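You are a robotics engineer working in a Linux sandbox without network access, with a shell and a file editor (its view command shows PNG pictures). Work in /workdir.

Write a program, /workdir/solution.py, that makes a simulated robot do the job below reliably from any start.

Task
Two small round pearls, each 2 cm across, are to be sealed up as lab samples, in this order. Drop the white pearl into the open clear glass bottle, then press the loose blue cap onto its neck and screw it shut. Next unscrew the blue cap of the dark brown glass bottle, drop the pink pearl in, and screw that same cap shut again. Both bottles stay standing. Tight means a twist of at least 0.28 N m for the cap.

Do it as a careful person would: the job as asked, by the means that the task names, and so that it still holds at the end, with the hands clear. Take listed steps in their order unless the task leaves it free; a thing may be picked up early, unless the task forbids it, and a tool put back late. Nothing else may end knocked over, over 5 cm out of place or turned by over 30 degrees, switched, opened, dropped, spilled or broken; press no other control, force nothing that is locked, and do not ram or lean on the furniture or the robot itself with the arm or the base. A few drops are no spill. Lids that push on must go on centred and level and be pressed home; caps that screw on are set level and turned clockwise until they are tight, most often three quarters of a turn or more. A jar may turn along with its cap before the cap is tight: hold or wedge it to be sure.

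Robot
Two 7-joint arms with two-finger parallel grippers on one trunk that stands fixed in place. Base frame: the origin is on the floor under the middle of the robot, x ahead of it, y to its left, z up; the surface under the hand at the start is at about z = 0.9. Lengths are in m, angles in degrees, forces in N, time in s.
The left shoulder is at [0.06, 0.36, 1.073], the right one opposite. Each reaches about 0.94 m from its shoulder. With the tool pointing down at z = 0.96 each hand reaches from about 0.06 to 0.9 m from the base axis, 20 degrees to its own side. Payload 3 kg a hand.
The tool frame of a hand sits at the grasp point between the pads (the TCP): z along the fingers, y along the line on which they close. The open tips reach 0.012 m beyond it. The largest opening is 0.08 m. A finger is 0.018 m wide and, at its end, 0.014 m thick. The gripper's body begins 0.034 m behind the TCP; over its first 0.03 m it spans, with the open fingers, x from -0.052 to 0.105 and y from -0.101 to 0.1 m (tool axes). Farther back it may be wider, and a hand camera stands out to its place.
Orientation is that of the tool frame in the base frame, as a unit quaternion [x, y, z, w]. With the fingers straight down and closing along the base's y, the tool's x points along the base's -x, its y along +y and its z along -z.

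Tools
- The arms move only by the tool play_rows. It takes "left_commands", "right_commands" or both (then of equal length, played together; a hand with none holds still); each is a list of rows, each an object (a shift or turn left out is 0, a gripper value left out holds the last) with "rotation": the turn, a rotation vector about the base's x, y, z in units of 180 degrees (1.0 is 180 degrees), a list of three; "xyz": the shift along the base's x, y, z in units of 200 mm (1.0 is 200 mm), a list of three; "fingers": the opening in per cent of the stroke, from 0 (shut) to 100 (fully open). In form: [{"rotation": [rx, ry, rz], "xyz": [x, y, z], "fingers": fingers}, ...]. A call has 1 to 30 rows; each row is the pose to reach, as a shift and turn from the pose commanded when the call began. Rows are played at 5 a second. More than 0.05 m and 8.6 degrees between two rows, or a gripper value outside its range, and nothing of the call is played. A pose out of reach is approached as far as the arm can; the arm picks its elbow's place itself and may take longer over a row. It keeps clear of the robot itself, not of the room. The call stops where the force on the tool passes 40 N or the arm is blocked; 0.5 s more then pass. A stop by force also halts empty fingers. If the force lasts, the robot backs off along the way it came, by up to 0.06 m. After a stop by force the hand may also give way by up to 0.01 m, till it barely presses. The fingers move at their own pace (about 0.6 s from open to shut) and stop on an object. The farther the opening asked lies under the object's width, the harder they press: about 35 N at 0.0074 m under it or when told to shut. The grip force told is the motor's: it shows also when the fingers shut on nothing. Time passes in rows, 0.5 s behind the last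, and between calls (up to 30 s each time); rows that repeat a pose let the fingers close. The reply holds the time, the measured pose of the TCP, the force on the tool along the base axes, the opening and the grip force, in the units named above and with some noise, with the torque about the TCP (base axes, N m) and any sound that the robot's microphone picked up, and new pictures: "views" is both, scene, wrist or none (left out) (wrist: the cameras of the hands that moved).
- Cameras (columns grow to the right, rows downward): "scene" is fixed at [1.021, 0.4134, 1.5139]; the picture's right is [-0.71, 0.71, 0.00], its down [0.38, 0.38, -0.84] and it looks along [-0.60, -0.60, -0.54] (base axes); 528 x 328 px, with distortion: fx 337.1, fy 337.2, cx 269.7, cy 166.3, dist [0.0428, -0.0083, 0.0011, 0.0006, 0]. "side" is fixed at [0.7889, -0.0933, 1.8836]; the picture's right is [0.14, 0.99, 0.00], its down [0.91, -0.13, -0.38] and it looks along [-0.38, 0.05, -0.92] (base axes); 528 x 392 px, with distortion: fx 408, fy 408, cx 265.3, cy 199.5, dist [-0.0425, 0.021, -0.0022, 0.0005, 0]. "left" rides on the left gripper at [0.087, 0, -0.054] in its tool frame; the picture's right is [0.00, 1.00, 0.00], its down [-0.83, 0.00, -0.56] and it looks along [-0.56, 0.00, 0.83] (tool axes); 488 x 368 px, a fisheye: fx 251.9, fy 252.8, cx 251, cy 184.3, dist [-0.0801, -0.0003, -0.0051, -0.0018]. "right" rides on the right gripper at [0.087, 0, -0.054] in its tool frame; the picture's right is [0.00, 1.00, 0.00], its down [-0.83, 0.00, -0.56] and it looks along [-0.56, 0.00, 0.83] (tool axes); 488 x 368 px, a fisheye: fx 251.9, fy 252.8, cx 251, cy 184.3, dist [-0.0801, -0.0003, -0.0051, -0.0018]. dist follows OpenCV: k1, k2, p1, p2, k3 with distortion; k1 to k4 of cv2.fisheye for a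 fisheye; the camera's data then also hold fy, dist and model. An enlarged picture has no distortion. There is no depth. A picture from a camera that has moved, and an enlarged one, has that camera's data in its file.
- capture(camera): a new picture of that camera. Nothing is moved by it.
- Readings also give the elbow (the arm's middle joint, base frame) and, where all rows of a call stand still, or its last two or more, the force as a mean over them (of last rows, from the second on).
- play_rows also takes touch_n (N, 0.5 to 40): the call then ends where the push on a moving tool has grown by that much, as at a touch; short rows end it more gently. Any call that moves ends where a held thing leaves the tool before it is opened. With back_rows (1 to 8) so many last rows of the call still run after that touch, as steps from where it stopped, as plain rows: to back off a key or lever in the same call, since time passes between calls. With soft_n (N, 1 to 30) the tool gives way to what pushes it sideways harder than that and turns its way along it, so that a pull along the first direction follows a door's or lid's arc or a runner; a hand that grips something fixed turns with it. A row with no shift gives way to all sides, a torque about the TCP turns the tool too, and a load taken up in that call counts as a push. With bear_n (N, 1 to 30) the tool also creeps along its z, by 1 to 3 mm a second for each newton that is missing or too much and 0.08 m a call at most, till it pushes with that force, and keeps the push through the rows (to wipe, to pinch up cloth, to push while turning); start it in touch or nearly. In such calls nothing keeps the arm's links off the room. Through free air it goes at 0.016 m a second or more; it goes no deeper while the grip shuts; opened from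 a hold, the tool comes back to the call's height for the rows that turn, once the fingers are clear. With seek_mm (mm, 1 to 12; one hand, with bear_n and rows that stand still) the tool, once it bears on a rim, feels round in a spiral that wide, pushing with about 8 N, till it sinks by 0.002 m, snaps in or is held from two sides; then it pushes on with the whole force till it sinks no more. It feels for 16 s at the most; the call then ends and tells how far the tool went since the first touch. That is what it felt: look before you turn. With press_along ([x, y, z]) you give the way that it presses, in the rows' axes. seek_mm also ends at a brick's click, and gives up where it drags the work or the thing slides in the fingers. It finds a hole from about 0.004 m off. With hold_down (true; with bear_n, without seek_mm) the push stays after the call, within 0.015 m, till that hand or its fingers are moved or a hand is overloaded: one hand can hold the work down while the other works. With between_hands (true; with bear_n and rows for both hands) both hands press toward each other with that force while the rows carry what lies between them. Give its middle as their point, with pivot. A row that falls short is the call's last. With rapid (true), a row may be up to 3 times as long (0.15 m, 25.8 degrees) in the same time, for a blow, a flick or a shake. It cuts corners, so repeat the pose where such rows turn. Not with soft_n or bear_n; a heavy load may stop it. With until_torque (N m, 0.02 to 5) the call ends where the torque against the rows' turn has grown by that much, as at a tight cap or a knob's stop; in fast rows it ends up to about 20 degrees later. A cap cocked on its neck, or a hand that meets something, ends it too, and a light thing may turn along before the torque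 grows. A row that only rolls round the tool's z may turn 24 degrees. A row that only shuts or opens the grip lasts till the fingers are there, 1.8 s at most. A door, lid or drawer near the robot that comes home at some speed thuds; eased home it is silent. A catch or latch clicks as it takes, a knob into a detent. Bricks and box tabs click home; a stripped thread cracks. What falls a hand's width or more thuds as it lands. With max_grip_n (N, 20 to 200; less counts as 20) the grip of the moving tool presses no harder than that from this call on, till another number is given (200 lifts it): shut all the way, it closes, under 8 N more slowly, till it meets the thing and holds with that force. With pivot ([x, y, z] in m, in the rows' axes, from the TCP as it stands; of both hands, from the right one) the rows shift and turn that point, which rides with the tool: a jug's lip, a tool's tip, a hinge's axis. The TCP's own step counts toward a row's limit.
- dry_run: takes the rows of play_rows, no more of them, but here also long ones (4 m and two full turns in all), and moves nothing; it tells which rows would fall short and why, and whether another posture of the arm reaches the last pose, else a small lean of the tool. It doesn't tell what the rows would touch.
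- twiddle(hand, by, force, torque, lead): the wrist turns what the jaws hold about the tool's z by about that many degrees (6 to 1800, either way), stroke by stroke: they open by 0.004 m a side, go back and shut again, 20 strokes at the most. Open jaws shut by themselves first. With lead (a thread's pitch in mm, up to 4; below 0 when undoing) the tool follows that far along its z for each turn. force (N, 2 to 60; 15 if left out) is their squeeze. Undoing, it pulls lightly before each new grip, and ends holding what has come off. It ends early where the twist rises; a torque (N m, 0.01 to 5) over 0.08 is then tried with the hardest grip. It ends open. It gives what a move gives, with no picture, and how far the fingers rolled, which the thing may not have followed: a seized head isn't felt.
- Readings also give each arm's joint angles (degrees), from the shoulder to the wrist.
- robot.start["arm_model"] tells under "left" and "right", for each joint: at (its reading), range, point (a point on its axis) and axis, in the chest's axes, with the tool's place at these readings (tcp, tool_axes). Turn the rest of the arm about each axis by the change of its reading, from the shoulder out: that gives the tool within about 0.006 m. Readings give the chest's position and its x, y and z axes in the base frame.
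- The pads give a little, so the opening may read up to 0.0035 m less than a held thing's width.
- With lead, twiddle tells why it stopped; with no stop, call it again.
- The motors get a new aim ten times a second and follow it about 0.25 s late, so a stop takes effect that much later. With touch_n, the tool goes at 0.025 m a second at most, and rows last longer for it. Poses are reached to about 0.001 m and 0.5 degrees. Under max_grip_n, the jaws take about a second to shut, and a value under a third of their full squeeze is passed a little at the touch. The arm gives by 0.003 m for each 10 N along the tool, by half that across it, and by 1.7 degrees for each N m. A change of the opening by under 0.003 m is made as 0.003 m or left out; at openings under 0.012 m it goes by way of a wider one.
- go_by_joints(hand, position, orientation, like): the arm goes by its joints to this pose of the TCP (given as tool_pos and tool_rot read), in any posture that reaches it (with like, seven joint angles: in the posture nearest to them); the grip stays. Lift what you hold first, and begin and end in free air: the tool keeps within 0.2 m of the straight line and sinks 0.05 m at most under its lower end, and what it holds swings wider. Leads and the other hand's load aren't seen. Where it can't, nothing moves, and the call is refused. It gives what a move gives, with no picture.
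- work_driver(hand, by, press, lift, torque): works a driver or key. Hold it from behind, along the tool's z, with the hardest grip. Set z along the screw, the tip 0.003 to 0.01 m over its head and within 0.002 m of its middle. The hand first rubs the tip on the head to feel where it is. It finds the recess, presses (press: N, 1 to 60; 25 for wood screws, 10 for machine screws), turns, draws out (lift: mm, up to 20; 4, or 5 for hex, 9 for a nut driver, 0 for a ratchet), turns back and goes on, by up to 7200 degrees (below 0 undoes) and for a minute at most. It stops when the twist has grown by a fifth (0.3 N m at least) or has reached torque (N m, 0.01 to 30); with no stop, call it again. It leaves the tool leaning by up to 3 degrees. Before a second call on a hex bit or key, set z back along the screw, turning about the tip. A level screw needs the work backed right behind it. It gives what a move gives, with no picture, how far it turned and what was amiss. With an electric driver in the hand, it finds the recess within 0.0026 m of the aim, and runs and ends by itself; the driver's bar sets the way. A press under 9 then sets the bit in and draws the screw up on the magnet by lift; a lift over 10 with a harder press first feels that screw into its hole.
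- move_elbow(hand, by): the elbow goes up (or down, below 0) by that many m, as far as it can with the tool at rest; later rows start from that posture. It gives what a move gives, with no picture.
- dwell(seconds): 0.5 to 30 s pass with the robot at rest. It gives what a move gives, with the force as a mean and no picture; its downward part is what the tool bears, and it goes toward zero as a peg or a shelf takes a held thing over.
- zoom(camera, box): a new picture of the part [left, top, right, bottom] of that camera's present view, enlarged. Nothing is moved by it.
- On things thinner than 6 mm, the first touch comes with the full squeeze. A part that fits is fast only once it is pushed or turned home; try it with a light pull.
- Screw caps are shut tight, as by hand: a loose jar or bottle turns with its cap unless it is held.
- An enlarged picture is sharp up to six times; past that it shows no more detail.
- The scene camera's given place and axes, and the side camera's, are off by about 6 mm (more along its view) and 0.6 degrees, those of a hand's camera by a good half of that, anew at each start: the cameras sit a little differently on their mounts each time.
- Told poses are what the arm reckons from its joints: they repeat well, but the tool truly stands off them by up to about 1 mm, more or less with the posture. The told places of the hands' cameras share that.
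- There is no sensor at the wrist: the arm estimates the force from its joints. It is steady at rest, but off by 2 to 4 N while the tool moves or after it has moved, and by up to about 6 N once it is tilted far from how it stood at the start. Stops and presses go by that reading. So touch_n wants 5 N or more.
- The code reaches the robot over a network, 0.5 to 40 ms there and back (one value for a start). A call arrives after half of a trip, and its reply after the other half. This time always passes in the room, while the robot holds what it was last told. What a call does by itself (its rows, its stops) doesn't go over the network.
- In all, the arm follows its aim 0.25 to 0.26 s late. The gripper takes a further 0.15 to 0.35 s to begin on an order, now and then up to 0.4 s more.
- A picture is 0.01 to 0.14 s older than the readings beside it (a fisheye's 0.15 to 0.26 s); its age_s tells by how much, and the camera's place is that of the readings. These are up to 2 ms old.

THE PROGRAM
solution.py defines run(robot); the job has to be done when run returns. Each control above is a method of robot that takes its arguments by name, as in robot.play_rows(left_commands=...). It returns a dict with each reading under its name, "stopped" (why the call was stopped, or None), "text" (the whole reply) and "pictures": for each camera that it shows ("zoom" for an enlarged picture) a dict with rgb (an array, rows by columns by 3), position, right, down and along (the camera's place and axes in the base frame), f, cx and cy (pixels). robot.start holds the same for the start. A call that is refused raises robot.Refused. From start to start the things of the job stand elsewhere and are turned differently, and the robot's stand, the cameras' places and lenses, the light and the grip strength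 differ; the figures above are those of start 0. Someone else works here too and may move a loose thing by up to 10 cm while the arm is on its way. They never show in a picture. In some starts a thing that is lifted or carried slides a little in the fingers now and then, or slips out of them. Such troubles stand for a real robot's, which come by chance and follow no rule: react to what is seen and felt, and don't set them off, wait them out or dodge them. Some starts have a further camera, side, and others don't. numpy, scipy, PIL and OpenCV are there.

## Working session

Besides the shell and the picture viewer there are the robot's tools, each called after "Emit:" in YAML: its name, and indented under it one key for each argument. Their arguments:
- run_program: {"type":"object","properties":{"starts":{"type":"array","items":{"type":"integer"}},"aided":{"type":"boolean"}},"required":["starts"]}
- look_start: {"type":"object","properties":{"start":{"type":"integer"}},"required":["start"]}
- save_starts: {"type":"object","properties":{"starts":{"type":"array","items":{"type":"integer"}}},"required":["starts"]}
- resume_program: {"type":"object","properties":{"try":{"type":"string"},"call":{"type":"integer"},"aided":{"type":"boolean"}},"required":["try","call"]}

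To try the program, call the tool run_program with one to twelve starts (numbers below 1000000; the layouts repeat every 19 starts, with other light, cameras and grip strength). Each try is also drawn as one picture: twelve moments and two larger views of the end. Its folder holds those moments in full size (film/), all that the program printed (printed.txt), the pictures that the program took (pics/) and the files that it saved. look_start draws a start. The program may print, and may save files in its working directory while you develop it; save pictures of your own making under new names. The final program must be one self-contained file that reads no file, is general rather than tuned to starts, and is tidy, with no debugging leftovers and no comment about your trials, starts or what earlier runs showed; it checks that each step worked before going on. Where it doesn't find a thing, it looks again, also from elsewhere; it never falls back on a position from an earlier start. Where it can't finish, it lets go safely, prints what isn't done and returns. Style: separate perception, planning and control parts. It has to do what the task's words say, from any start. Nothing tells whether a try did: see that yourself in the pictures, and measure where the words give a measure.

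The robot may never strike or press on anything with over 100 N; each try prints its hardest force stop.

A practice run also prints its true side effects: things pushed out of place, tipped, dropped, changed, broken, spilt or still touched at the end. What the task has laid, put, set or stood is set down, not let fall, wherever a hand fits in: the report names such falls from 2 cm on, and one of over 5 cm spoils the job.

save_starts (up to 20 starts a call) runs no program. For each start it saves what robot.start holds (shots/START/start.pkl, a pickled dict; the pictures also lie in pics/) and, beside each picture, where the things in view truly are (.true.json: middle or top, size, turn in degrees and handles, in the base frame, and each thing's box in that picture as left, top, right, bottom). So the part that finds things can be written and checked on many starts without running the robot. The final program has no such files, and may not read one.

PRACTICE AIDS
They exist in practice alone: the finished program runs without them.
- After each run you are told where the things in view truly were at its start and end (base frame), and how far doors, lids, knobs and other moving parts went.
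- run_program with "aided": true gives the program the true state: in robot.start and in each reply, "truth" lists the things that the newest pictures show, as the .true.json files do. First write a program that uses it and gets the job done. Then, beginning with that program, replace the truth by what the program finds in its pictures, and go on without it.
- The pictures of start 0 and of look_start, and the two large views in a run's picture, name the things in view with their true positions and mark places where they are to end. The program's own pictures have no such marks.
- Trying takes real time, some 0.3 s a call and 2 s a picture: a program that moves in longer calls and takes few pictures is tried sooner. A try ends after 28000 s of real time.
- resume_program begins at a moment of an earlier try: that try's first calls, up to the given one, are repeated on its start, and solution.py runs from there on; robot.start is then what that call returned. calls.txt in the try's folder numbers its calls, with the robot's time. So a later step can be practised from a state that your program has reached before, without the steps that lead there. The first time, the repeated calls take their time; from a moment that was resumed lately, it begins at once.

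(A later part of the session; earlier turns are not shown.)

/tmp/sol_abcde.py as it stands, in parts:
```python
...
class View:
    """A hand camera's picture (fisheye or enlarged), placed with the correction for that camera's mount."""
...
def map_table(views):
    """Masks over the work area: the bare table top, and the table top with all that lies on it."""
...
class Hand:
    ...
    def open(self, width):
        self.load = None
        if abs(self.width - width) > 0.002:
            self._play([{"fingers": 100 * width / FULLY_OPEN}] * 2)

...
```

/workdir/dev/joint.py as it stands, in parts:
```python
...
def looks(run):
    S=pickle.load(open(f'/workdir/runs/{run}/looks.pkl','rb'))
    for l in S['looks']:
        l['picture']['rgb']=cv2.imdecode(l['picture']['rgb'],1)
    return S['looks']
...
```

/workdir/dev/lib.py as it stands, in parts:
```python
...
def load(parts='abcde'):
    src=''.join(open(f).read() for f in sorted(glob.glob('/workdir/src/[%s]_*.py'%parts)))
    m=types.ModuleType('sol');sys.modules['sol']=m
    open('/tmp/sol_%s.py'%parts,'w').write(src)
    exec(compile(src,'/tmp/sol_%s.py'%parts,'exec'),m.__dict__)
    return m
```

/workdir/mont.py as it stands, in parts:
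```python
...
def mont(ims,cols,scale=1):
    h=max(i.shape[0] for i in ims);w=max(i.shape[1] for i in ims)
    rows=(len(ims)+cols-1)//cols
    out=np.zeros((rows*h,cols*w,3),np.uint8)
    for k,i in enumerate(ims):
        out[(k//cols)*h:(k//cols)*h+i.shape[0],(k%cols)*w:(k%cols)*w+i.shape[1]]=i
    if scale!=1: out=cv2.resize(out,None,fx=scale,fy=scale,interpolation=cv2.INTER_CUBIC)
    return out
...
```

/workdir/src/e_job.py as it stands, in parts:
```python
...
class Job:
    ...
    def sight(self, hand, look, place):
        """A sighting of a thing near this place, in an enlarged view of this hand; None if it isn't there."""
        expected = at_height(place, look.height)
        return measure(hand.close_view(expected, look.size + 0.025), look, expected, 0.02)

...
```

```bash
cd /workdir; grep -v '^\[[0-9]* [0-9]*s\] pl' runs/017_start0/log.txt | grep -v '\] go ' | cut -c1-210
```

```text
[0 0s] >> let_go
[2 4s] >> survey clear bottle brown bottle cap white pearl pink pearl
[7 6s] see mouth exp [ 0.646 -0.078] range 0.53 [ 0.646 -0.075] dz 5.4 sh 0.99  true [0.639, -0.084, 0.968] tilt 0 ERR [7. 9.]
[8 6s] see capped exp [0.546 0.092] range 0.49 [0.5478 0.0883] dz 1.3 sh 1.00  true [0.545, 0.092, 1.029] tilt 0 ERR [ 2.8 -3.7]
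[9 6s] see cap exp [ 0.718 -0.164] range 0.61 [ 0.7177 -0.163 ] dz 4.8 sh 1.00 axis [0. 0. 1.]  
[10 6s] see white exp [ 0.684 -0.248] range 0.57 [ 0.685  -0.2423] dz 0.2 sh 1.00  true [0.678, -0.248, 0.906] tilt 0 ERR [7.  5.7]
[11 6s] see pink exp [0.752 0.048] range 0.69 [0.7519 0.0491] dz -11.6 sh 1.00  true [0.747, 0.054, 0.906] tilt 0 ERR [ 4.9 -4.9]
[11 6s] >> calibrate left
[11 6s] >> approach left brown bottle
[14 11s] see capped exp [0.5478 0.0883] range 0.18 [0.5447 0.0895] dz 0.8 sh 0.97  true [0.545, 0.092, 1.029] tilt 0 ERR [-0.3 -2.5]
[17 13s] see capped exp [0.5447 0.0895] range 0.17 [0.5451 0.0894] dz 0.9 sh 0.97  true [0.545, 0.092, 1.029] tilt 0 ERR [ 0.1 -2.6]
[17 13s] << approach cost 0.8 az -30 tilt -0
[20 17s] see capped exp [0.5451 0.0894] range 0.17 [0.5418 0.0939] dz 0.4 sh 0.96  true [0.545, 0.092, 1.029] tilt 0 ERR [-3.2  1.9]
[23 19s] see capped exp [0.5451 0.0894] range 0.13 [0.5419 0.0937] dz 0.2 sh 1.00  true [0.545, 0.092, 1.029] tilt 0 ERR [-3.1  1.7]
[26 26s] see capped exp [0.5451 0.0894] range 0.13 [0.5488 0.0928] dz 0.6 sh 1.00  true [0.545, 0.092, 1.029] tilt 0 ERR [3.8 0.8]
[29 28s] see capped exp [0.5451 0.0894] range 0.17 [0.5491 0.0928] dz 0.8 sh 0.99  true [0.545, 0.092, 1.029] tilt 0 ERR [4.1 0.8]
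[30 31s] << calibrate [ 2.8 -0.9 -0.3] [-0.07 -0.17 -0.06]
[30 31s] >> calibrate right
[30 31s] >> approach right clear bottle
[33 34s] see mouth exp [ 0.646 -0.075] range 0.18 [ 0.6417 -0.0802] dz 3.4 sh 0.96  true [0.639, -0.084, 0.968] tilt 0 ERR [2.7 3.8]
[36 36s] see mouth exp [ 0.6417 -0.0802] range 0.17 [ 0.6415 -0.08  ] dz 3.2 sh 0.99  true [0.639, -0.084, 0.968] tilt 0 ERR [2.5 4. ]
[36 36s] << approach cost 1.0 az 30 tilt -0
[39 40s] see mouth exp [ 0.6415 -0.08  ] range 0.17 [ 0.6424 -0.0877] dz 3.7 sh 0.92  true [0.639, -0.084, 0.968] tilt 0 ERR [ 3.4 -3.7]
[42 42s] see mouth exp [ 0.6415 -0.08  ] range 0.13 NONE  true [0.7, -0.021, 0.968] tilt 0 
[42 42s] PRINT Trying to find the things and check the hand cameras: the clear bottle is not where it was seen.
[42 42s] >> let_go
[44 47s] >> survey clear bottle brown bottle cap white pearl pink pearl
[49 49s] see mouth exp [ 0.7  -0.02] range 0.62 [ 0.7018 -0.0206] dz -0.4 sh 0.96  true [0.7, -0.021, 0.968] tilt 0 ERR [1.8 0.4]
[50 49s] see capped exp [0.546 0.094] range 0.49 [0.546  0.0938] dz -0.4 sh 1.00  true [0.545, 0.092, 1.029] tilt 0 ERR [1.  1.8]
[51 49s] see cap exp [ 0.714 -0.168] range 0.61 [ 0.7182 -0.163 ] dz 5.6 sh 1.00 axis [0. 0. 1.]  
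[52 49s] see white exp [ 0.682 -0.246] range 0.57 [ 0.6854 -0.2425] dz 0.6 sh 1.00  true [0.678, -0.248, 0.906] tilt 0 ERR [7.4 5.5]
[53 49s] see pink exp [0.752 0.054] range 0.69 [0.7494 0.0554] dz -10.8 sh 1.00  true [0.747, 0.054, 0.906] tilt 0 ERR [2.4 1.4]
[53 49s] >> calibrate right
[53 49s] >> approach right brown bottle
[56 54s] see capped exp [0.546  0.0938] range 0.18 [0.545  0.0969] dz 3.2 sh 0.97  true [0.545, 0.092, 1.029] tilt 0 ERR [0.  4.9]
[59 56s] see capped exp [0.545  0.0969] range 0.17 [0.5449 0.0965] dz 3.1 sh 0.97  true [0.545, 0.092, 1.029] tilt 0 ERR [-0.1  4.5]
[59 56s] << approach cost 1.2 az 60 tilt -0
[62 60s] see capped exp [0.5449 0.0965] range 0.17 [0.5491 0.0911] dz 3.2 sh 0.99  true [0.545, 0.092, 1.029] tilt 0 ERR [ 4.1 -0.9]
[65 62s] see capped exp [0.5449 0.0965] range 0.13 [0.5494 0.0908] dz 3.0 sh 1.00  true [0.545, 0.092, 1.029] tilt 0 ERR [ 4.4 -1.2]
[68 68s] see capped exp [0.5449 0.0965] range 0.13 [0.5389 0.0928] dz 2.7 sh 0.96  true [0.545, 0.092, 1.029] tilt 0 ERR [-6.1  0.8]
[71 70s] see capped exp [0.5449 0.0965] range 0.17 [0.5394 0.0927] dz 3.0 sh 0.96  true [0.545, 0.092, 1.029] tilt 0 ERR [-5.6  0.7]
[72 73s] << calibrate [-1.6 -3.2  0.7] [-0.24  0.05  0.  ]
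[72 73s] >> let_go
[72 73s] >> drop white pearl clear bottle
[72 73s] >> survey clear bottle
[76 74s] see mouth exp [ 0.7  -0.02] range 0.62 [ 0.7018 -0.0206] dz -0.4 sh 0.96  true [0.7, -0.021, 0.968] tilt 0 ERR [1.8 0.4]
[77 74s] see capped exp [0.544 0.094] range 0.49 [0.546  0.0938] dz -0.3 sh 1.00  true [0.545, 0.092, 1.029] tilt 0 ERR [1.  1.8]
[78 74s] see cap exp [ 0.71  -0.168] range 0.61 [ 0.711  -0.1671] dz 1.0 sh 1.00 axis [0. 0. 1.]  
[79 74s] see white exp [ 0.68  -0.248] range 0.57 [ 0.6786 -0.2456] dz -2.3 sh 1.00  true [0.678, -0.248, 0.906] tilt 0 ERR [0.6 2.4]
[80 74s] see pink exp [0.748 0.052] range 0.68 [0.7495 0.0553] dz -10.4 sh 1.00  true [0.747, 0.054, 0.906] tilt 0 ERR [2.5 1.3]
[80 74s] >> pick right white pearl
[80 74s] >> approach right white pearl
[84 86s] see white exp [ 0.6786 -0.2456] range 0.28 [ 0.6774 -0.2473] dz 2.5 sh 1.00  true [0.678, -0.248, 0.906] tilt 0 ERR [-0.6  0.7]
[87 88s] see white exp [ 0.6774 -0.2473] range 0.13 [ 0.6779 -0.2477] dz -0.4 sh 0.97  true [0.678, -0.248, 0.906] tilt 0 ERR [-0.1  0.3]
[87 88s] << approach cost 4.0 az 45 tilt -0
[91 97s] >> approach right clear bottle
[94 100s] see mouth exp [ 0.7018 -0.0206] range 0.16 [ 0.6998 -0.0211] dz 0.4 sh 0.97  true [0.7, -0.021, 0.968] tilt 0 ERR [-0.2 -0.1]
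[97 102s] see mouth exp [ 0.6998 -0.0211] range 0.12 [ 0.6999 -0.0213] dz 0.6 sh 0.92  true [0.7, -0.021, 0.968] tilt 0 ERR [-0.1 -0.3]
[98 102s] << approach cost 1.1 az 45 tilt -0
[102 107s] >> peek right white pearl clear bottle
[105 112s] inside True [0.7, -0.021, 0.911]
[105 112s] >> let_go
[107 119s] >> close clear bottle
[107 119s] >> survey clear bottle
[111 120s] see mouth exp [ 0.7  -0.02] range 0.62 [ 0.7018 -0.0206] dz -0.4 sh 0.96  true [0.7, -0.021, 0.968] tilt 0 ERR [1.8 0.4]
[112 120s] see capped exp [0.544 0.094] range 0.49 [0.546  0.0938] dz -0.4 sh 1.00  true [0.545, 0.092, 1.029] tilt 0 ERR [1.  1.8]
[113 120s] see cap exp [ 0.712 -0.168] range 0.61 [ 0.7108 -0.1671] dz 0.6 sh 1.00 axis [0. 0. 1.]  
[114 120s] see pink exp [0.748 0.052] range 0.68 [0.7495 0.0554] dz -10.5 sh 1.00  true [0.747, 0.054, 0.906] tilt 0 ERR [2.5 1.4]
[114 120s] >> stand_up cap
[114 120s] >> hold clear bottle
[114 120s] >> approach left clear bottle
[118 132s] see mouth exp [ 0.7018 -0.0206] range 0.22 [ 0.7009 -0.0194] dz 0.3 sh 1.00  true [0.7, -0.021, 0.968] tilt 0 ERR [0.9 1.6]
[121 134s] see mouth exp [ 0.7009 -0.0194] range 0.15 [ 0.7009 -0.02  ] dz 0.3 sh 0.95  true [0.7, -0.021, 0.968] tilt 0 ERR [0.9 1. ]
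[121 134s] << approach cost 10.2 az 85 tilt 86
[122 140s] >> has_moved right clear bottle
[124 140s] see mouth exp [ 0.7  -0.02] range 0.59 [ 0.7016 -0.0173] dz 2.1 sh 0.98  true [0.7, -0.021, 0.968] tilt 0 ERR [1.6 3.7]
[126 143s] >> pick right cap
[126 143s] >> approach right cap
[130 149s] see cap exp [ 0.7108 -0.1671] range 0.27 [ 0.7093 -0.1695] dz 1.6 sh 0.92 axis [0. 0. 1.] true [0.71, -0.17, 0.913] tilt 0 ERR [-0.7  0.5]
[133 152s] see cap exp [ 0.7093 -0.1695] range 0.14 [ 0.7096 -0.1697] dz 0.5 sh 0.94 axis [0. 0. 1.] true [0.71, -0.17, 0.913] tilt 0 ERR [-0.4  0.3]
[133 152s] << approach cost 2.5 az 60 tilt -0
[138 162s] >> approach right clear bottle
[141 165s] see mouth exp [ 0.7009 -0.02  ] range 0.16 [ 0.6996 -0.0212] dz 0.8 sh 0.95  true [0.7, -0.021, 0.968] tilt 0 ERR [-0.4 -0.2]
[142 166s] << approach cost 3.3 az 85 tilt -0
[142 166s] >> seat right clear bottle
[144 167s] inhand True [-0.2  0.1  4.7] tilt 0.4 true [0.  0.  5.1] tilt 0
[151 175s] >> tighten right
[151 175s] >> regrip right
[153 178s] << regrip idle -0.24 [('cap', [0.7, -0.021, 1.033], 115.0, 0), ('lab', [0.7, -0.021, 0.968], 58.0, 0)]
[154 183s] >> regrip right
[157 188s] << regrip idle -0.26 [('cap', [0.7, -0.022, 1.033], 45.0, 0), ('lab', [0.7, -0.022, 0.968], 58.0, 0)]
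[158 192s] >> regrip right
[161 198s] << regrip idle -0.33 [('cap', [0.7, -0.022, 1.032], -25.0, 0), ('lab', [0.7, -0.022, 0.968], 58.0, 0)]
[162 202s] >> regrip right
[165 208s] << regrip idle -0.32 [('cap', [0.7, -0.022, 1.031], -95.0, 0), ('lab', [0.7, -0.021, 0.968], 58.0, 0)]
[166 212s] >> regrip right
[169 217s] << regrip idle -0.28 [('cap', [0.7, -0.022, 1.03], -164.0, 0), ('lab', [0.7, -0.022, 0.968], 58.0, 0)]
[170 221s] >> regrip right
[173 227s] << regrip idle -0.31 [('cap', [0.7, -0.022, 1.03], 126.0, 0), ('lab', [0.7, -0.022, 0.968], 58.0, 0)]
[174 232s] >> regrip right
[177 237s] << regrip idle -0.38 [('cap', [0.7, -0.022, 1.029], 57.0, 0), ('lab', [0.7, -0.022, 0.968], 58.0, 0)]
[178 238s] >> regrip right
[181 242s] << regrip idle -0.29 [('cap', [0.7, -0.022, 1.029], 53.0, 0), ('lab', [0.7, -0.022, 0.968], 57.0, 0)]
[186 246s] << tighten True [('cap', [0.699, -0.022, 1.029], 40.0, 0), ('lab', [0.699, -0.022, 0.968], 55.0, 0)]
[191 250s] see capped exp [ 0.6996 -0.0212] range 0.16 [ 0.699  -0.0221] dz -0.0 sh 0.97  true [0.7, -0.022, 1.029] tilt 0 ERR [-1.  -0.1]
[191 250s] >> let_go
[199 264s] >> uncap brown bottle
[199 264s] >> survey brown bottle
[204 266s] see capped exp [ 0.7  -0.02] range 0.63 [ 0.7014 -0.0205] dz -2.3 sh 1.00   
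[205 266s] see capped exp [0.544 0.094] range 0.49 [0.5459 0.0937] dz -0.4 sh 0.99  true [0.545, 0.092, 1.029] tilt 0 ERR [0.9 1.7]
[206 266s] see pink exp [0.748 0.052] range 0.68 [0.7491 0.0554] dz -10.9 sh 1.00  true [0.747, 0.054, 0.906] tilt 0 ERR [2.1 1.4]
[206 266s] >> hold brown bottle
[206 266s] >> approach left brown bottle
[210 274s] see capped exp [0.5459 0.0937] range 0.23 [0.5463 0.0937] dz 0.5 sh 0.93  true [0.545, 0.092, 1.029] tilt 0 ERR [1.3 1.7]
[213 277s] see capped exp [0.5463 0.0937] range 0.15 [0.5461 0.0937] dz -0.4 sh 0.92  true [0.545, 0.092, 1.029] tilt 0 ERR [1.1 1.7]
[213 277s] << approach cost 5.8 az 65 tilt 86
[214 282s] >> has_moved right brown bottle
[216 282s] see capped exp [0.544 0.096] range 0.62 [0.5447 0.0959] dz 0.5 sh 1.00  true [0.545, 0.092, 1.029] tilt 0 ERR [-0.3  3.9]
[218 286s] >> approach right brown bottle
[222 291s] see capped exp [0.5461 0.0937] range 0.17 [0.5442 0.092 ] dz 0.4 sh 0.99  true [0.545, 0.092, 1.029] tilt 0 ERR [-0.8  0. ]
[225 294s] see capped exp [0.5442 0.092 ] range 0.13 [0.5444 0.0919] dz -0.0 sh 0.99  true [0.545, 0.092, 1.029] tilt 0 ERR [-0.6 -0.1]
[225 294s] << approach cost 2.7 az 65 tilt -0
[226 296s] >> take_off right brown bottle
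[226 296s] >> regrip right
[228 299s] << regrip idle -0.32 [('cap', [0.545, 0.092, 1.029], 141.0, 0), ('lab', [0.545, 0.092, 0.968], 141.0, 0)]
[229 302s] >> regrip right
[232 308s] << regrip idle -0.32 [('cap', [0.545, 0.092, 1.029], -149.0, 0), ('lab', [0.545, 0.092, 0.968], 141.0, 0)]
[233 311s] >> regrip right
[236 316s] << regrip idle -0.24 [('cap', [0.545, 0.092, 1.03], -79.0, 0), ('lab', [0.545, 0.092, 0.968], 141.0, 0)]
[237 319s] >> regrip right
[240 325s] << regrip idle -0.34 [('cap', [0.545, 0.092, 1.031], -9.0, 0), ('lab', [0.545, 0.092, 0.968], 141.0, 0)]
[241 328s] >> regrip right
[244 333s] << regrip idle -0.32 [('cap', [0.545, 0.092, 1.032], 61.0, 0), ('lab', [0.545, 0.092, 0.968], 141.0, 0)]
[245 336s] >> regrip right
[248 342s] << regrip idle -0.27 [('cap', [0.545, 0.092, 1.033], 131.0, 0), ('lab', [0.545, 0.092, 0.968], 141.0, 0)]
[249 345s] >> regrip right
[252 350s] << regrip idle -0.28 [('cap', [0.545, 0.092, 1.033], -159.0, 0), ('lab', [0.545, 0.092, 0.968], 141.0, 0)]
[253 353s] >> regrip right
[256 359s] << regrip idle -0.31 [('cap', [0.545, 0.092, 1.033], -89.0, 0), ('lab', [0.545, 0.092, 0.968], 141.0, 0)]
[262 367s] see mouth exp [0.5444 0.0919] range 0.16 [0.544  0.0922] dz 0.4 sh 0.84  true [0.545, 0.092, 0.968] tilt 0 ERR [-1.   0.2]
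[262 367s] >> put_down right
[263 367s] inhand True [-1.   0.3  2.9] tilt 0.2 true [-1.1  0.1  2.8] tilt 0
[270 382s] >> let_go
[278 395s] >> drop pink pearl brown bottle
[278 395s] >> survey brown bottle
[283 397s] see capped exp [ 0.7  -0.02] range 0.63 [ 0.7016 -0.0205] dz -2.2 sh 1.00   
[284 397s] see capped exp [0.524 0.076] range 0.49 NONE   
[285 397s] see cap exp [ 0.568 -0.026] range 0.62 [ 0.5713 -0.0165] dz 0.7 sh 0.99 axis [0. 0. 1.]  
[286 397s] see pink exp [0.748 0.052] range 0.68 [0.7493 0.0552] dz -12.0 sh 1.00  true [0.747, 0.054, 0.906] tilt 0 ERR [2.3 1.2]
[286 397s] >> search brown bottle
[289 397s] see capped exp [0.524 0.076] range 0.49 NONE   
[294 405s] see mouth exp [0.544 0.092] range 0.27 [0.5457 0.0931] dz 0.3 sh 0.96  true [0.545, 0.092, 0.968] tilt 0 ERR [0.7 1.1]
[296 409s] >> pick left pink pearl
[296 409s] >> approach left pink pearl
[300 419s] see pink exp [0.7493 0.0552] range 0.26 [0.7476 0.0548] dz -0.1 sh 1.00  true [0.747, 0.054, 0.906] tilt 0 ERR [0.6 0.8]
[303 422s] see pink exp [0.7476 0.0548] range 0.13 [0.7471 0.0544] dz 0.6 sh 0.94  true [0.747, 0.054, 0.906] tilt 0 ERR [0.1 0.4]
[303 422s] << approach cost 7.0 az -90 tilt -15
[307 430s] >> approach left brown bottle
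[310 434s] see mouth exp [0.5457 0.0931] range 0.16 [0.5456 0.0924] dz 0.5 sh 0.89  true [0.545, 0.092, 0.968] tilt 0 ERR [0.6 0.4]
[313 436s] see mouth exp [0.5456 0.0924] range 0.12 [0.5457 0.0923] dz 0.5 sh 0.72  true [0.545, 0.092, 0.968] tilt 0 ERR [0.7 0.3]
[314 436s] << approach cost 1.2 az -45 tilt -0
[318 441s] >> peek left pink pearl brown bottle
[321 444s] inside True [0.531, 0.104, 0.915]
[321 444s] >> let_go
[323 448s] >> close brown bottle
[323 448s] >> survey brown bottle
[327 450s] see capped exp [ 0.7  -0.02] range 0.63 [ 0.7014 -0.0206] dz -2.2 sh 1.00   
[328 450s] see capped exp [0.522 0.078] range 0.49 NONE   
[329 450s] see cap exp [ 0.568 -0.026] range 0.62 [ 0.5713 -0.0166] dz 0.8 sh 1.00 axis [0. 0. 1.]  
[329 450s] >> search brown bottle
[332 450s] see capped exp [0.522 0.078] range 0.49 NONE   
[337 456s] see mouth exp [0.546 0.092] range 0.27 [0.5459 0.093 ] dz 0.9 sh 0.95  true [0.545, 0.092, 0.968] tilt 0 ERR [0.9 1. ]
[339 460s] >> stand_up cap
[339 460s] >> hold brown bottle
[339 460s] >> carry brown bottle
[339 460s] >> approach right brown bottle
[343 495s] see mouth exp [0.5459 0.093 ] range 0.16 [0.5444 0.0922] dz 0.5 sh 0.83  true [0.545, 0.092, 0.968] tilt 0 ERR [-0.6  0.2]
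[346 497s] see mouth exp [0.5444 0.0922] range 0.12 [0.5444 0.0921] dz 0.3 sh 0.75  true [0.545, 0.092, 0.968] tilt 0 ERR [-0.6  0.1]
[346 497s] << approach cost 15.9 az 45 tilt -0
[355 515s] >> survey brown bottle
[360 517s] see capped exp [ 0.7  -0.02] range 0.63 [ 0.7017 -0.0205] dz -2.2 sh 1.00   
[361 517s] see cap exp [ 0.572 -0.018] range 0.65 [ 0.5729 -0.0188] dz -1.7 sh 1.00 axis [0. 0. 1.]  
[361 517s] >> search brown bottle
[368 524s] see mouth exp [0.598 0.128] range 0.29 [0.6009 0.1297] dz 0.4 sh 0.99  true [0.6, 0.128, 0.968] tilt 0 ERR [0.9 1.7]
[370 528s] >> approach left brown bottle
[374 541s] see mouth exp [0.6009 0.1297] range 0.22 [0.6009 0.1297] dz -0.3 sh 0.99  true [0.6, 0.128, 0.968] tilt 0 ERR [0.9 1.7]
[377 543s] see mouth exp [0.6009 0.1297] range 0.15 [0.6005 0.1297] dz 0.2 sh 0.85  true [0.6, 0.128, 0.968] tilt 0 ERR [0.5 1.7]
[377 543s] << approach cost 8.3 az 75 tilt 86
[378 548s] >> has_moved right brown bottle
[381 552s] >> pick right cap
[381 552s] >> approach right cap
[385 558s] see cap exp [ 0.5729 -0.0188] range 0.27 [ 0.5704 -0.0197] dz 1.8 sh 0.96 axis [0. 0. 1.] true [0.571, -0.02, 0.913] tilt 0 ERR [-0.6  0.3]
[388 560s] see cap exp [ 0.5704 -0.0197] range 0.14 [ 0.5705 -0.0202] dz 0.6 sh 0.97 axis [0. 0. 1.] true [0.571, -0.02, 0.913] tilt 0 ERR [-0.5 -0.2]
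[388 560s] << approach cost 2.3 az 30 tilt -0
[392 569s] >> approach right brown bottle
[395 572s] see mouth exp [0.6005 0.1297] range 0.16 [0.5989 0.1288] dz 0.2 sh 0.90  true [0.6, 0.129, 0.968] tilt 0 ERR [-1.1 -0.2]
[396 573s] << approach cost 3.2 az 75 tilt -0
[396 573s] >> seat right brown bottle
[398 574s] inhand True [-0.6  0.1  4.2] tilt 0.2 true [-0.3 -0.   4.2] tilt 0
[406 583s] >> tighten right
[406 583s] >> regrip right
[408 587s] << regrip idle -0.12 [('cap', [0.6, 0.128, 1.034], 63.0, 0), ('lab', [0.6, 0.128, 0.968], 141.0, 0)]
[409 591s] >> regrip right
[412 596s] << regrip idle -0.15 [('cap', [0.6, 0.129, 1.033], -7.0, 0), ('lab', [0.6, 0.129, 0.968], 141.0, 0)]
[413 600s] >> regrip right
[416 606s] << regrip idle -0.09 [('cap', [0.599, 0.128, 1.032], -77.0, 0), ('lab', [0.599, 0.129, 0.968], 141.0, 0)]
[417 610s] >> regrip right
[420 616s] << regrip idle -0.33 [('cap', [0.599, 0.128, 1.031], -147.0, 0), ('lab', [0.6, 0.129, 0.968], 141.0, 0)]
[421 621s] >> regrip right
[424 626s] << regrip idle -0.26 [('cap', [0.599, 0.128, 1.031], 143.0, 1), ('lab', [0.599, 0.128, 0.968], 141.0, 0)]
[425 630s] >> regrip right
[428 636s] << regrip idle -0.23 [('cap', [0.6, 0.128, 1.03], 74.0, 0), ('lab', [0.6, 0.129, 0.968], 141.0, 0)]
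[429 640s] >> regrip right
[432 646s] << regrip idle -0.18 [('cap', [0.599, 0.128, 1.029], 4.0, 0), ('lab', [0.6, 0.128, 0.968], 141.0, 0)]
[433 647s] >> regrip right
[436 651s] << regrip idle -0.21 [('cap', [0.599, 0.128, 1.029], -7.0, 0), ('lab', [0.6, 0.128, 0.968], 140.0, 0)]
[439 654s] << tighten True [('cap', [0.599, 0.128, 1.029], -13.0, 0), ('lab', [0.599, 0.128, 0.968], 139.0, 0)]
[444 658s] see capped exp [0.5989 0.1288] range 0.16 [0.5985 0.1279] dz 0.4 sh 0.97  true [0.599, 0.128, 1.029] tilt 0 ERR [-0.5 -0.1]
[444 658s] >> let_go
[452 672s] PRINT Both pearls are sealed in their bottles.
```

```bash
cd /workdir; ls runs/017_start0; ls runs/017_start0/pics | sed -n '1,400p' | grep png | tr '\n' ' '; grep -v '^\[[0-9]* [0-9]*s\] pl' runs/017_start1/log.txt | grep -v '\] go ' | awk -F'[][]' '{split($2,x," "); if (x[1]>=260) print}' | cut -c1-180 | grep -v regrip
```

```text
calls.txt
film
film.png
log.txt
looks.pkl
pics
printed.txt
solution.py
000_left.png 000_right.png 000_scene.png 000_side.png 005_left.png 007_right.png 008_zoom.png 009_zoom.png 010_zoom.png 011_zoom.png 012_zoom.png 016_zoom.png 019_zoom.png 023_zoom.png 026_zoom.png 030_zoom.png 033_zoom.png 038_zoom.png 042_zoom.png 045_zoom.png 049_zoom.png 054_left.png 056_right.png 057_zoom.png 058_zoom.png 059_zoom.png 060_zoom.png 061_zoom.png 065_zoom.png 068_zoom.png 072_zoom.png 075_zoom.png 079_zoom.png 082_zoom.png 085_left.png 087_right.png 088_zoom.png 089_zoom.png 090_zoom.png 091_zoom.png 092_zoom.png 097_zoom.png 101_zoom.png 110_zoom.png 113_zoom.png 114_zoom.png 123_zoom.png 127_left.png 129_right.png 130_zoom.png 131_zoom.png 132_zoom.png 133_zoom.png 138_zoom.png 141_zoom.png 144_right.png 145_zoom.png 152_zoom.png 155_zoom.png 165_zoom.png 168_zoom.png 222_zoom.png 233_left.png 235_right.png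 236_zoom.png 237_zoom.png 238_zoom.png 243_zoom.png 246_zoom.png 248_right.png 249_zoom.png 256_zoom.png 259_zoom.png 300_zoom.png 301_zoom.png 319_left.png 321_right.png 322_zoom.png 323_zoom.png 324_zoom.png 326_zoom.png 327_left.png 328_right.png 329_zoom.png 333_left.png 334_zoom.png 340_zoom.png 344_zoom.png 351_zoom.png 354_zoom.png 355_zoom.png 363_zoom.png 367_left.png 368_right.png 369_zoom.png 370_zoom.png 371_zoom.png 372_left.png 373_right.png 374_zoom.png 378_left.png 379_zoom.png 386_zoom.png 389_zoom.png 400_left.png 402_right.png 403_zoom.png 404_zoom.png 406_left.png 407_right.png 411_left.png 412_zoom.png 418_zoom.png 421_zoom.png 424_right.png 430_zoom.png 433_zoom.png 440_zoom.png 443_zoom.png 492_zoom.png [260 386s] >> approach right brown bottle
[264 390s] see capped exp [0.5439 0.1462] range 0.17 [0.5465 0.1471] dz 0.4 sh 0.97  true [0.545, 0.146, 1.029] tilt 0 ERR [1.5 1.1]
[267 392s] see capped exp [0.5465 0.1471] range 0.13 [0.5464 0.1468] dz 0.1 sh 0.99  true [0.545, 0.146, 1.029] tilt 0 ERR [1.4 0.8]
[267 392s] << approach cost 3.7 az 70 tilt -0
[268 394s] >> take_off right brown bottle
[304 464s] see mouth exp [0.5464 0.1468] range 0.16 [0.5459 0.1476] dz 0.1 sh 0.82  true [0.545, 0.147, 0.968] tilt 0 ERR [0.9 0.6]
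[304 464s] >> put_down right
[305 464s] inhand True [-0.5 -0.9  3.4] tilt -0.1 true [ 0.4 -0.1  4. ] tilt 0
[312 480s] >> let_go
[320 491s] >> drop pink pearl brown bottle
[320 491s] >> survey brown bottle
[325 493s] see capped exp [ 0.632 -0.022] range 0.56 [ 0.6352 -0.0196] dz -1.8 sh 1.00   
[326 493s] see cap exp [ 0.628 -0.2  ] range 0.56 [ 0.6311 -0.1983] dz 1.2 sh 1.00 axis [0. 0. 1.]  
[327 493s] see pink exp [0.746 0.058] range 0.68 [0.7435 0.0601] dz -8.6 sh 0.97  true [0.745, 0.06, 0.906] tilt 0 ERR [-1.5  0.1]
[327 493s] >> search brown bottle
[334 500s] see mouth exp [0.544 0.146] range 0.27 [0.5447 0.1459] dz -0.5 sh 0.93  true [0.545, 0.146, 0.968] tilt 0 ERR [-0.3 -0.1]
[336 504s] >> pick left pink pearl
[336 504s] >> approach left pink pearl
[341 514s] see pink exp [0.7435 0.0601] range 0.28 [0.7443 0.0591] dz 1.5 sh 1.00  true [0.745, 0.06, 0.906] tilt 0 ERR [-0.7 -0.9]
[344 517s] see pink exp [0.7443 0.0591] range 0.13 [0.7442 0.0578] dz 2.0 sh 1.00  true [0.745, 0.06, 0.906] tilt 0 ERR [-0.8 -2.2]
[344 517s] << approach cost 5.4 az -105 tilt -0
[348 524s] >> approach left brown bottle
[352 528s] see mouth exp [0.5447 0.1459] range 0.16 [0.5449 0.1453] dz -0.4 sh 0.89  true [0.545, 0.146, 0.968] tilt 0 ERR [-0.1 -0.7]
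[355 530s] see mouth exp [0.5449 0.1453] range 0.12 [0.5452 0.1452] dz -0.2 sh 0.79  true [0.545, 0.146, 0.968] tilt 0 ERR [ 0.2 -0.8]
[356 530s] << approach cost 0.6 az -30 tilt -0
[360 535s] >> peek left pink pearl brown bottle
[363 538s] inside True [0.546, 0.146, 0.911]
[363 538s] >> let_go
[365 542s] >> close brown bottle
[365 542s] >> survey brown bottle
[369 543s] see capped exp [ 0.632 -0.022] range 0.56 [ 0.6351 -0.0196] dz -1.5 sh 1.00   
[370 543s] see cap exp [ 0.628 -0.2  ] range 0.56 [ 0.6311 -0.1983] dz 1.3 sh 1.00 axis [0. 0. 1.]  
[370 543s] >> search brown bottle
[377 549s] see mouth exp [0.544 0.146] range 0.27 [0.5446 0.1459] dz -0.8 sh 0.92  true [0.545, 0.146, 0.968] tilt 0 ERR [-0.4 -0.1]
[379 553s] >> stand_up cap
[379 553s] >> hold brown bottle
[379 553s] >> approach left brown bottle
[383 570s] see mouth exp [0.5446 0.1459] range 0.22 [0.5444 0.1456] dz -1.4 sh 0.96  true [0.545, 0.146, 0.968] tilt 0 ERR [-0.6 -0.4]
[386 572s] see mouth exp [0.5444 0.1456] range 0.15 [0.5449 0.1455] dz -0.9 sh 0.83  true [0.545, 0.146, 0.968] tilt 0 ERR [-0.1 -0.5]
[386 572s] << approach cost 8.0 az 60 tilt 86
[387 577s] >> has_moved right brown bottle
[390 581s] >> pick right cap
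[390 581s] >> approach right cap
[394 586s] see cap exp [ 0.6311 -0.1983] range 0.27 [ 0.6298 -0.1989] dz 1.7 sh 0.99 axis [0. 0. 1.] true [0.629, -0.199, 0.913] tilt 0 ERR [0.8 0.1]
[397 588s] see cap exp [ 0.6298 -0.1989] range 0.14 [ 0.6302 -0.1991] dz 0.5 sh 0.93 axis [0. 0. 1.] true [0.629, -0.199, 0.913] tilt 0 ERR [ 1.2 -0.1]
[397 588s] << approach cost 1.9 az 15 tilt -0
[401 597s] >> approach right brown bottle
[404 600s] see mouth exp [0.5449 0.1455] range 0.16 [0.5469 0.146 ] dz 0.3 sh 0.87  true [0.545, 0.145, 0.968] tilt 0 ERR [1.9 1. ]
[406 603s] << approach cost 3.7 az 60 tilt -0
[406 603s] >> seat right brown bottle
[408 604s] inhand True [ 0.5 -0.2  3.9] tilt 0.3 true [1.3 0.7 4.5] tilt 0
[417 614s] >> tighten right
[453 681s] << tighten True [('cap', [0.546, 0.146, 1.029], -10.0, 0), ('lab', [0.546, 0.146, 0.968], -97.0, 0)]
[458 686s] see capped exp [0.5469 0.146 ] range 0.17 [0.5469 0.1467] dz 0.4 sh 0.97  true [0.546, 0.146, 1.029] tilt 0 ERR [0.9 0.7]
[458 686s] >> let_go
[466 698s] PRINT Both pearls are sealed in their bottles.
```

```bash
cd /workdir; cat dev/joint.py dev/lib.py dev/fake.py mont.py build.sh; cat dev/ed.py
```

```text
import pickle,numpy as np,sys,cv2
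sys.path.insert(0,'/workdir/dev')
from lib import load
from scipy.optimize import least_squares
m=load('ab')
def looks(run):
    S=pickle.load(open(f'/workdir/runs/{run}/looks.pkl','rb'))
    for l in S['looks']:
        l['picture']['rgb']=cv2.imdecode(l['picture']['rgb'],1)
    return S['looks']
if __name__=='__main__':
    L=looks(sys.argv[1])
    H={'mouth':1.036,'capped':1.029,'cap':0.913,'white':0.906,'pink':0.906}
    D=[]
    mounts={}
    for i,l in enumerate(L):
        if l['found'] is None or l['truth'] is None: continue
        f=l['found'][0] if l['look']=='inhand' else l['found']
        t=np.array(l['truth']['centre'],float)
        if l['look']=='mouth': t[2]=1.036
        if np.linalg.norm(t-f)>0.06 or l['truth']['tilt']>2: continue
        p=l['picture']
        ray=l['axes']@(f-l['origin'])
        told=np.array([p[a] for a in('right','down','along')])
        sh=told@(l['origin']-np.array(p['position']))
        D.append((i,l,t,ray,sh))
    # which hand: by mount key / position
    for i,l,t,ray,sh in D:
        pos=l['picture']['position']
        l['hand']=0 if (pos[1]>0.1 or abs(sh[0]+0.0011)<0.0002) else 1
    kinds=['mouth','capped','cap','white','pink','inhand']
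    def res(p,show=False):
        out=[]
        for i,l,t,ray,sh in D:
            v=m.View(l['picture'],p[6*l['hand']:6*l['hand']+6])
            s=1+p[12+kinds.index(l['look'])]
            e=v.axes@(t-v.origin)-ray*s
            u=m.unit(ray);al=e@u;r=np.linalg.norm(ray)
            out+=list((e-al*u)/(0.0005+0.001*r))+[al/(0.02*r)]
            if show: print(i,l['look'],l['hand'],'range %.2f'%r,'lat',(1000*(e-al*u)).round(1),'along %.1f (%.1f%%)'%(1000*al,100*al/r))
        return np.array(out)
    for d in D: d[1]['picture']={**d[1]['picture'],'rgb':np.zeros((2,2,3))}
    r=least_squares(res,np.zeros(18),x_scale=0.001,loss='soft_l1')
    res(r.x,True)
    for h in (0,1): print(h,(r.x[6*h:6*h+3]*1000).round(1),np.degrees(r.x[6*h+3:6*h+6]).round(2))
    print(dict(zip(kinds,r.x[12:].round(4))))
import types,sys,glob
def load(parts='abcde'):
    src=''.join(open(f).read() for f in sorted(glob.glob('/workdir/src/[%s]_*.py'%parts)))
    m=types.ModuleType('sol');sys.modules['sol']=m
    open('/tmp/sol_%s.py'%parts,'w').write(src)
    exec(compile(src,'/tmp/sol_%s.py'%parts,'exec'),m.__dict__)
    return m
import types,os,pickle,time,numpy as np,sys
from scipy.spatial.transform import Rotation
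from lib import load
from layouts import layout
S=load()
class Robot:
    class Refused(Exception): pass
    def __init__(s,i):
        s.start=pickle.load(open(f'/workdir/shots/{i}/start.pkl','rb'))
        s.A={h:S.Arm(s.start,h) for h in S.SIDES}; s.q={h:s.A[h].at.copy() for h in S.SIDES}; s.w={h:0.08 for h in S.SIDES}; s.calls=0
    def reply(s):
        s.calls+=1
        r={'stopped':None}
        for h in S.SIDES:
            p,R=s.A[h].tool(s.q[h])
            r.update({h+'_tool_pos':p[0],h+'_tool_rot':Rotation.from_matrix(R[0]).as_quat(),h+'_joint angles':s.q[h],h+'_width':s.w[h],h+'_ft_torque':[0,0,0]})
        return r
    def dwell(s,seconds): return s.reply()
    def go_by_joints(s,hand,position,orientation,like): s.q[hand]=np.array(like); return s.reply()
    def play_rows(s,left_commands=None,right_commands=None,**kw):
        h='left' if left_commands else 'right'; A=s.A[h]
        p,R=A.tool(s.q[h]);p,R=p[0],R[0]
        for row in left_commands or right_commands:
            if row.get('fingers'): s.w[h]=row['fingers']*0.0008
            P=p+0.2*np.array(row.get('xyz',[0,0,0]));RR=Rotation.from_rotvec(np.pi*np.array(row.get('rotation',[0,0,0]))).as_matrix()@R
            for it in range(6):
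                Q=s.q[h]+np.vstack([np.zeros(7),np.eye(7)*0.01]);a,b=A.tool(Q)
                J=np.c_[(a[1:]-a[0]),Rotation.from_matrix(b[1:]@b[0].T).as_rotvec()].T/0.01
                e=np.r_[P-a[0],Rotation.from_matrix(RR@b[0].T).as_rotvec()]
                if np.abs(e).max()<1e-5: break
                s.q[h]=np.clip(s.q[h]+np.clip(np.linalg.pinv(J)@e,-15,15),A.low,A.high)
        return s.reply()
class Job(S.Job):
    def __init__(s,robot,L):
        super().__init__(robot); s.L=L; s.r=robot; s.notes=[]
        true={s.clear:L['clear'],s.brown:L['brown'],s.white:L['white'],s.pink:L['pink'],s.cap:L['cap']}
        for h in s.hands:
            def grip(width,force,h=h): robot.w[h.side]=width; h._steady=False; h.pause()
            h.grip=grip
            h.press=lambda f,h=h,**k:h.step((0,0,-0.021))
            h.close_view=lambda *a:None
        L0=layout(L['i'])
        for t,n in zip(s.table.things,('clear','brown','cap','white','pink')): t.place=L0[n]
        s.table.chart(*S.map_table([S.View(robot.start['pictures'][c],np.zeros(6)) for c in S.SIDES]))
        for t,p in true.items(): t.place=p
    def survey(s,*wanted): pass
    def sight(s,hand,look,place): return types.SimpleNamespace(look=look,place=np.array(place[:2]),rise=0)
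    def confirm(s,hand,thing): return True
    def has_moved(s,hand,thing): return False
    def check_grasp(s,hand): return True
    def tighten(s,hand,way):
        for k in range(3): s.regrip(hand,way,1); hand.screw(-70)
        return True
    def put_down(s,hand):
        t=hand.load;super().put_down(hand);a=t.axis
        if t is s.cap:
            s.notes.append('put %s lean %.0f'%(t.place.round(2),np.degrees(np.arccos(np.clip(a[2],-1,1)))))
            t.axis=S.UP if a[2]>0.6 else S.unit(a*(1,1,0))
    def calibrate(s,hand):
        b=min((s.clear,s.brown),key=lambda b:S.apart(b.place,hand.arm.shoulder))
        s.approach(hand,b,lambda:s.best_way(hand,S.calibration_ways(hand.arm,b.place),None)); s.withdraw(hand)
    def carry(s,b,w):
        p=b.place;t=time.time();super().carry(b,w);s.notes.append('CARRY %s %s->%s (%.0fs)'%(b.name[:5],p.round(2),b.place.round(2),time.time()-t))
    def approach(s,hand,thing,plan,way=None):
        t=time.time();w=super().approach(hand,thing,plan,way)
        z=w.rot[:,2];az=np.degrees(np.arctan2(-w.rot[0,1],w.rot[1,1]));tilt=np.degrees(np.arccos(np.clip(-z[2],-1,1)))
        g=s.room(hand,thing);hg=g.hand_gaps(w.stops[-2:],w.rot,w.opening).min(0);ag=g.arm_gaps(hand.arm,w.postures).min(0)
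        if tilt>10 or w.cost>6: s.notes.append('%s:%s az%d t%d c%.1f'%(hand.side[0],thing.name[:5],az,tilt,w.cost)+(' h%.0f a%.0f/%.0f'%(1000*min(hg[1],hg[5]),*(1000*ag[:2])) if tilt>80 else ''))
        return w
S.lies_inside=lambda *a:True
def shaken(i,rng):
    L=dict(layout(i),i=i)
    W={'clear':.035,'brown':.035,'white':.01,'pink':.01,'cap':.024}
    n=rng.choice(list(W),p=[.3,.3,.1,.15,.15])
    while True:
        a=rng.uniform(0,6.3);p=L[n]+rng.uniform(.04,.1)*np.array([np.cos(a),np.sin(a)])
        if 0.5+W[n]<p[0]<0.88 and all(np.linalg.norm(p-L[m])>W[n]+W[m]+0.02 for m in W if m!=n): break
    L[n]=p;return L,'%s->%s'%(n,p.round(2))
if __name__=='__main__':
    S.ATTEMPTS=1
    for i in map(int,sys.argv[1:]):
        L,note=(dict(layout(i),i=i),'') if i<19 else shaken(i%19,np.random.default_rng(i))
        r=Robot(i%76);L['i']=i%76%19 if i<76 else i%19;j=Job(r,L);t=time.time();print('==',i,i%19,note,end=' ');j.cap.axis={'0':S.UP,'1':-S.UP,'2':S.turn(S.UP,i*77.)[0]}[os.environ.get('FLIP','0')];j.run();print('  ',' | '.join(j.notes),'t %.0f'%(time.time()-t),flush=True)
import sys,pickle,numpy as np,cv2
def mont(ims,cols,scale=1):
    h=max(i.shape[0] for i in ims);w=max(i.shape[1] for i in ims)
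    rows=(len(ims)+cols-1)//cols
    out=np.zeros((rows*h,cols*w,3),np.uint8)
    for k,i in enumerate(ims):
        out[(k//cols)*h:(k//cols)*h+i.shape[0],(k%cols)*w:(k%cols)*w+i.shape[1]]=i
    if scale!=1: out=cv2.resize(out,None,fx=scale,fy=scale,interpolation=cv2.INTER_CUBIC)
    return out
if __name__=='__main__':
    for cam in ['scene','left','right']:
        for j,rng in enumerate([range(0,9),range(9,19)]):
            ims=[pickle.load(open(f'shots/{i}/start.pkl','rb'))['pictures'][cam]['rgb'][:,:,::-1] for i in rng]
            cv2.imwrite(f'view/{cam}{j}.png',mont(ims,3))
#!/bin/bash
cd /workdir
if [ "$1" = final ]; then cat src/[a-e]_*.py > solution.py; else cat src/[a-e]_*.py dev/tail.py $2 > solution.py; fi
python3 -m py_compile solution.py && wc -l solution.py
def edit(p,*pairs):
    p='/workdir/'+p
    s=open(p).read()
    for a,b in pairs:
        if isinstance(a,tuple):
            i=s.index(a[0]);j=s.index(a[1],i) if a[1] else len(s);s=s[:i]+b+s[j:]
        else:
            assert s.count(a)>=1,a
            s=s.replace(a,b)
    open(p,'w').write(s)
```

```bash
cd /workdir; cat > dev/t1.py <<'E'
import sys,json,cv2,numpy as np
sys.path.insert(0,'/workdir/dev');sys.path.insert(0,'/workdir')
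from lib import load
from mont import mont
m=load('abc')
def pic(run,name):
    d=json.load(open(f'/workdir/runs/{run}/pics/{name}.json'));d['rgb']=cv2.imread(f'/workdir/runs/{run}/pics/{name}.png')[:,:,::-1];return d
if __name__=='__main__':
    print(json.load(open('/workdir/runs/017_start0/pics/367_left.json')))
    ims=[]
    for a,b in (('233_left','235_right'),('367_left','368_right')):
        vs=[m.View(pic('017_start0',n),np.zeros(6)) for n in (a,b)]
        bare,top=m.map_table(vs)
        ims+=[v.rgb[:,:,::-1].astype(np.uint8) for v in vs]
        o=np.dstack([bare*255,top*255,top*255]).astype(np.uint8)[::-1,::-1][16:384,156:644]
        ims.append(o)
    cv2.imwrite('/workdir/view/a.png',mont(ims,3))
E
python3 dev/t1.py
```

```text
{'position': [0.3929, 0.3972, 1.3764], 'right': [0.0021, 1.0, 0.0027], 'down': [0.8251, -0.0033, 0.565], 'along': [0.565, 0.001, -0.8251], 'f': 251.9, 'cx': 251.0, 'cy': 184.3, 'fy': 252.8, 'dist': [-0.0801, -0.0003, -0.0051, -0.0018], 'model': 'fisheye', 'age_s': 0.221}
```

View /workdir/view/a.png

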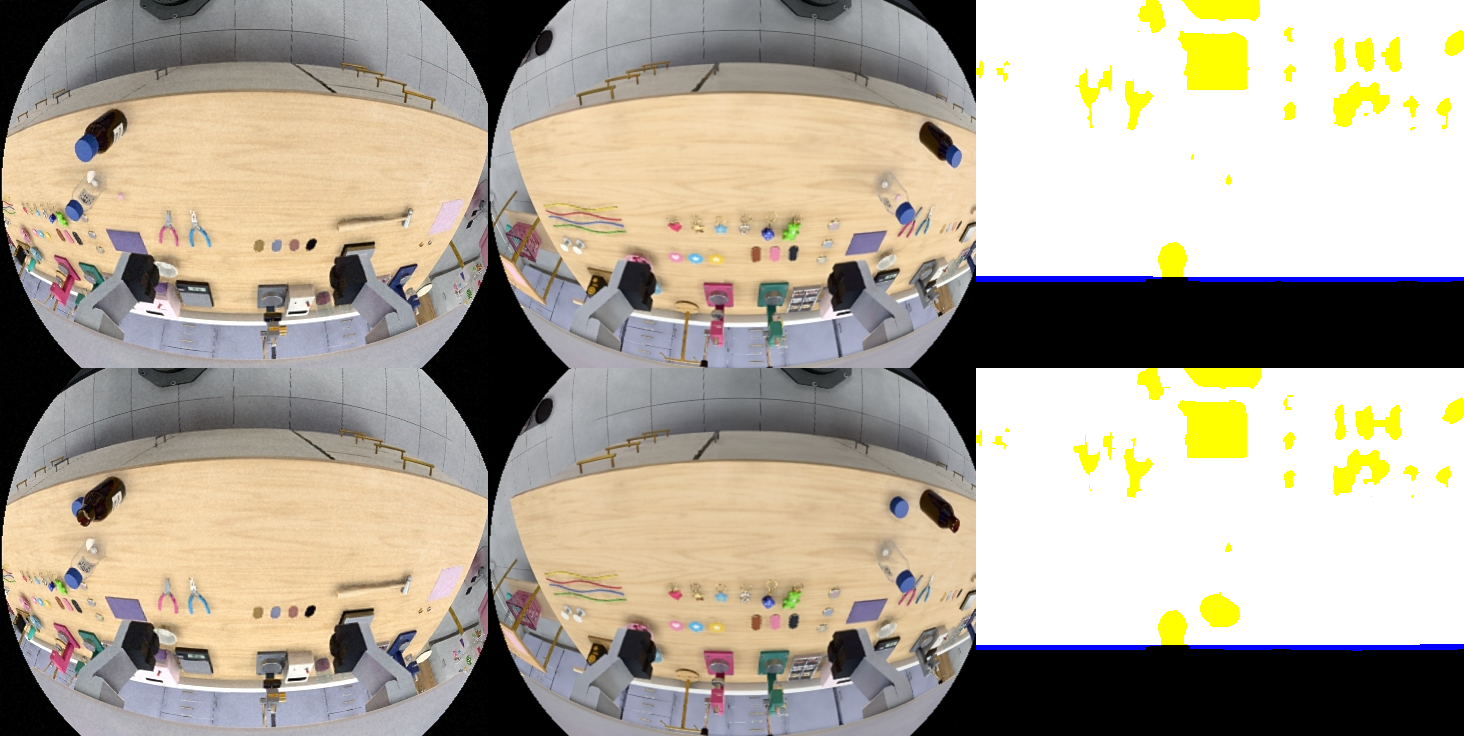

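```bash
cd /workdir; cat > dev/t2.py <<'E'
import sys,cv2,numpy as np,glob
sys.path.insert(0,'/workdir/dev');sys.path.insert(0,'/workdir')
from joint import looks,m
from mont import mont
ims=[]
for run in ('015_start1','015_start3','016_start3','017_start0','017_start1'):
    try: L=looks(run)
    except Exception as e: print(run,e);continue
    for l in L:
        if l['look'].startswith(sys.argv[1]) and (len(sys.argv)<3 or np.linalg.norm(l['origin']-l['expected'])<float(sys.argv[2])):
            im=l['picture']['rgb'][:,:,::-1].copy();print(run,l['call'],l['look'],im.shape,l['truth'] and l['truth']['centre'],l['expected'])
            im=cv2.resize(im,(360,360),interpolation=cv2.INTER_AREA);cv2.putText(im,'%s %d'%(run,l['call']),(3,14),0,0.5,(0,255,0));ims.append(im)
cv2.imwrite('/workdir/view/a.png',mont(ims,4))
E
python3 dev/t2.py inside; cp view/a.png view/b.png; python3 dev/t2.py mouth 0.13
```

```text
015_start1 91 inside_white (488, 488, 3) [0.645, 0.084, 0.911] [0.65920722 0.08760392]
015_start3 107 inside_white (488, 488, 3) [0.57, -0.409, 0.911] [ 0.56908347 -0.397073  ]
016_start3 [Errno 2] No such file or directory: '/workdir/runs/016_start3/looks.pkl'
017_start0 105 inside_white (488, 488, 3) [0.7, -0.021, 0.911] [ 0.69990215 -0.02126654]
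017_start0 321 inside_pink (488, 488, 3) [0.531, 0.104, 0.915] [0.54574963 0.09231629]
017_start1 86 inside_white (488, 488, 3) [0.658, 0.088, 0.911] [0.6597707  0.08782681]
017_start1 363 inside_pink (488, 488, 3) [0.546, 0.146, 0.911] [0.54517028 0.14516573]
015_start1 84 mouth (488, 488, 3) [0.658, 0.087, 0.968] [0.65900833 0.08752358 1.036     ]
015_start1 107 mouth (488, 488, 3) [0.658, 0.087, 0.968] [0.65920514 0.08491396 1.036     ]
015_start3 43 mouth (488, 488, 3) [0.568, -0.397, 0.968] [ 0.5690551  -0.32402997  1.036     ]
015_start3 66 mouth (488, 488, 3) [0.568, -0.397, 0.968] [ 0.56891355 -0.39740491  1.036     ]
015_start3 69 mouth (488, 488, 3) [0.568, -0.397, 0.968] [ 0.56891355 -0.39740491  1.036     ]
015_start3 72 mouth (488, 488, 3) [0.568, -0.397, 0.968] [ 0.56891355 -0.39740491  1.036     ]
015_start3 100 mouth (488, 488, 3) [0.568, -0.397, 0.968] [ 0.56904524 -0.39754241  1.036     ]
016_start3 [Errno 2] No such file or directory: '/workdir/runs/016_start3/looks.pkl'
017_start0 42 mouth (488, 488, 3) [0.7, -0.021, 0.968] [ 0.64153662 -0.080013    1.036     ]
017_start0 97 mouth (488, 488, 3) [0.7, -0.021, 0.968] [ 0.6997671  -0.02111289  1.036     ]
017_start0 313 mouth (488, 488, 3) [0.545, 0.092, 0.968] [0.54562577 0.09239798 1.036     ]
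017_start0 346 mouth (488, 488, 3) [0.545, 0.092, 0.968] [0.54436256 0.09215708 1.036     ]
017_start1 78 mouth (488, 488, 3) [0.658, 0.087, 0.968] [0.65942193 0.08758939 1.036     ]
017_start1 102 mouth (488, 488, 3) [0.658, 0.087, 0.968] [0.65811823 0.08544158 1.036     ]
017_start1 355 mouth (488, 488, 3) [0.545, 0.146, 0.968] [0.5448757  0.14530114 1.036     ]
```

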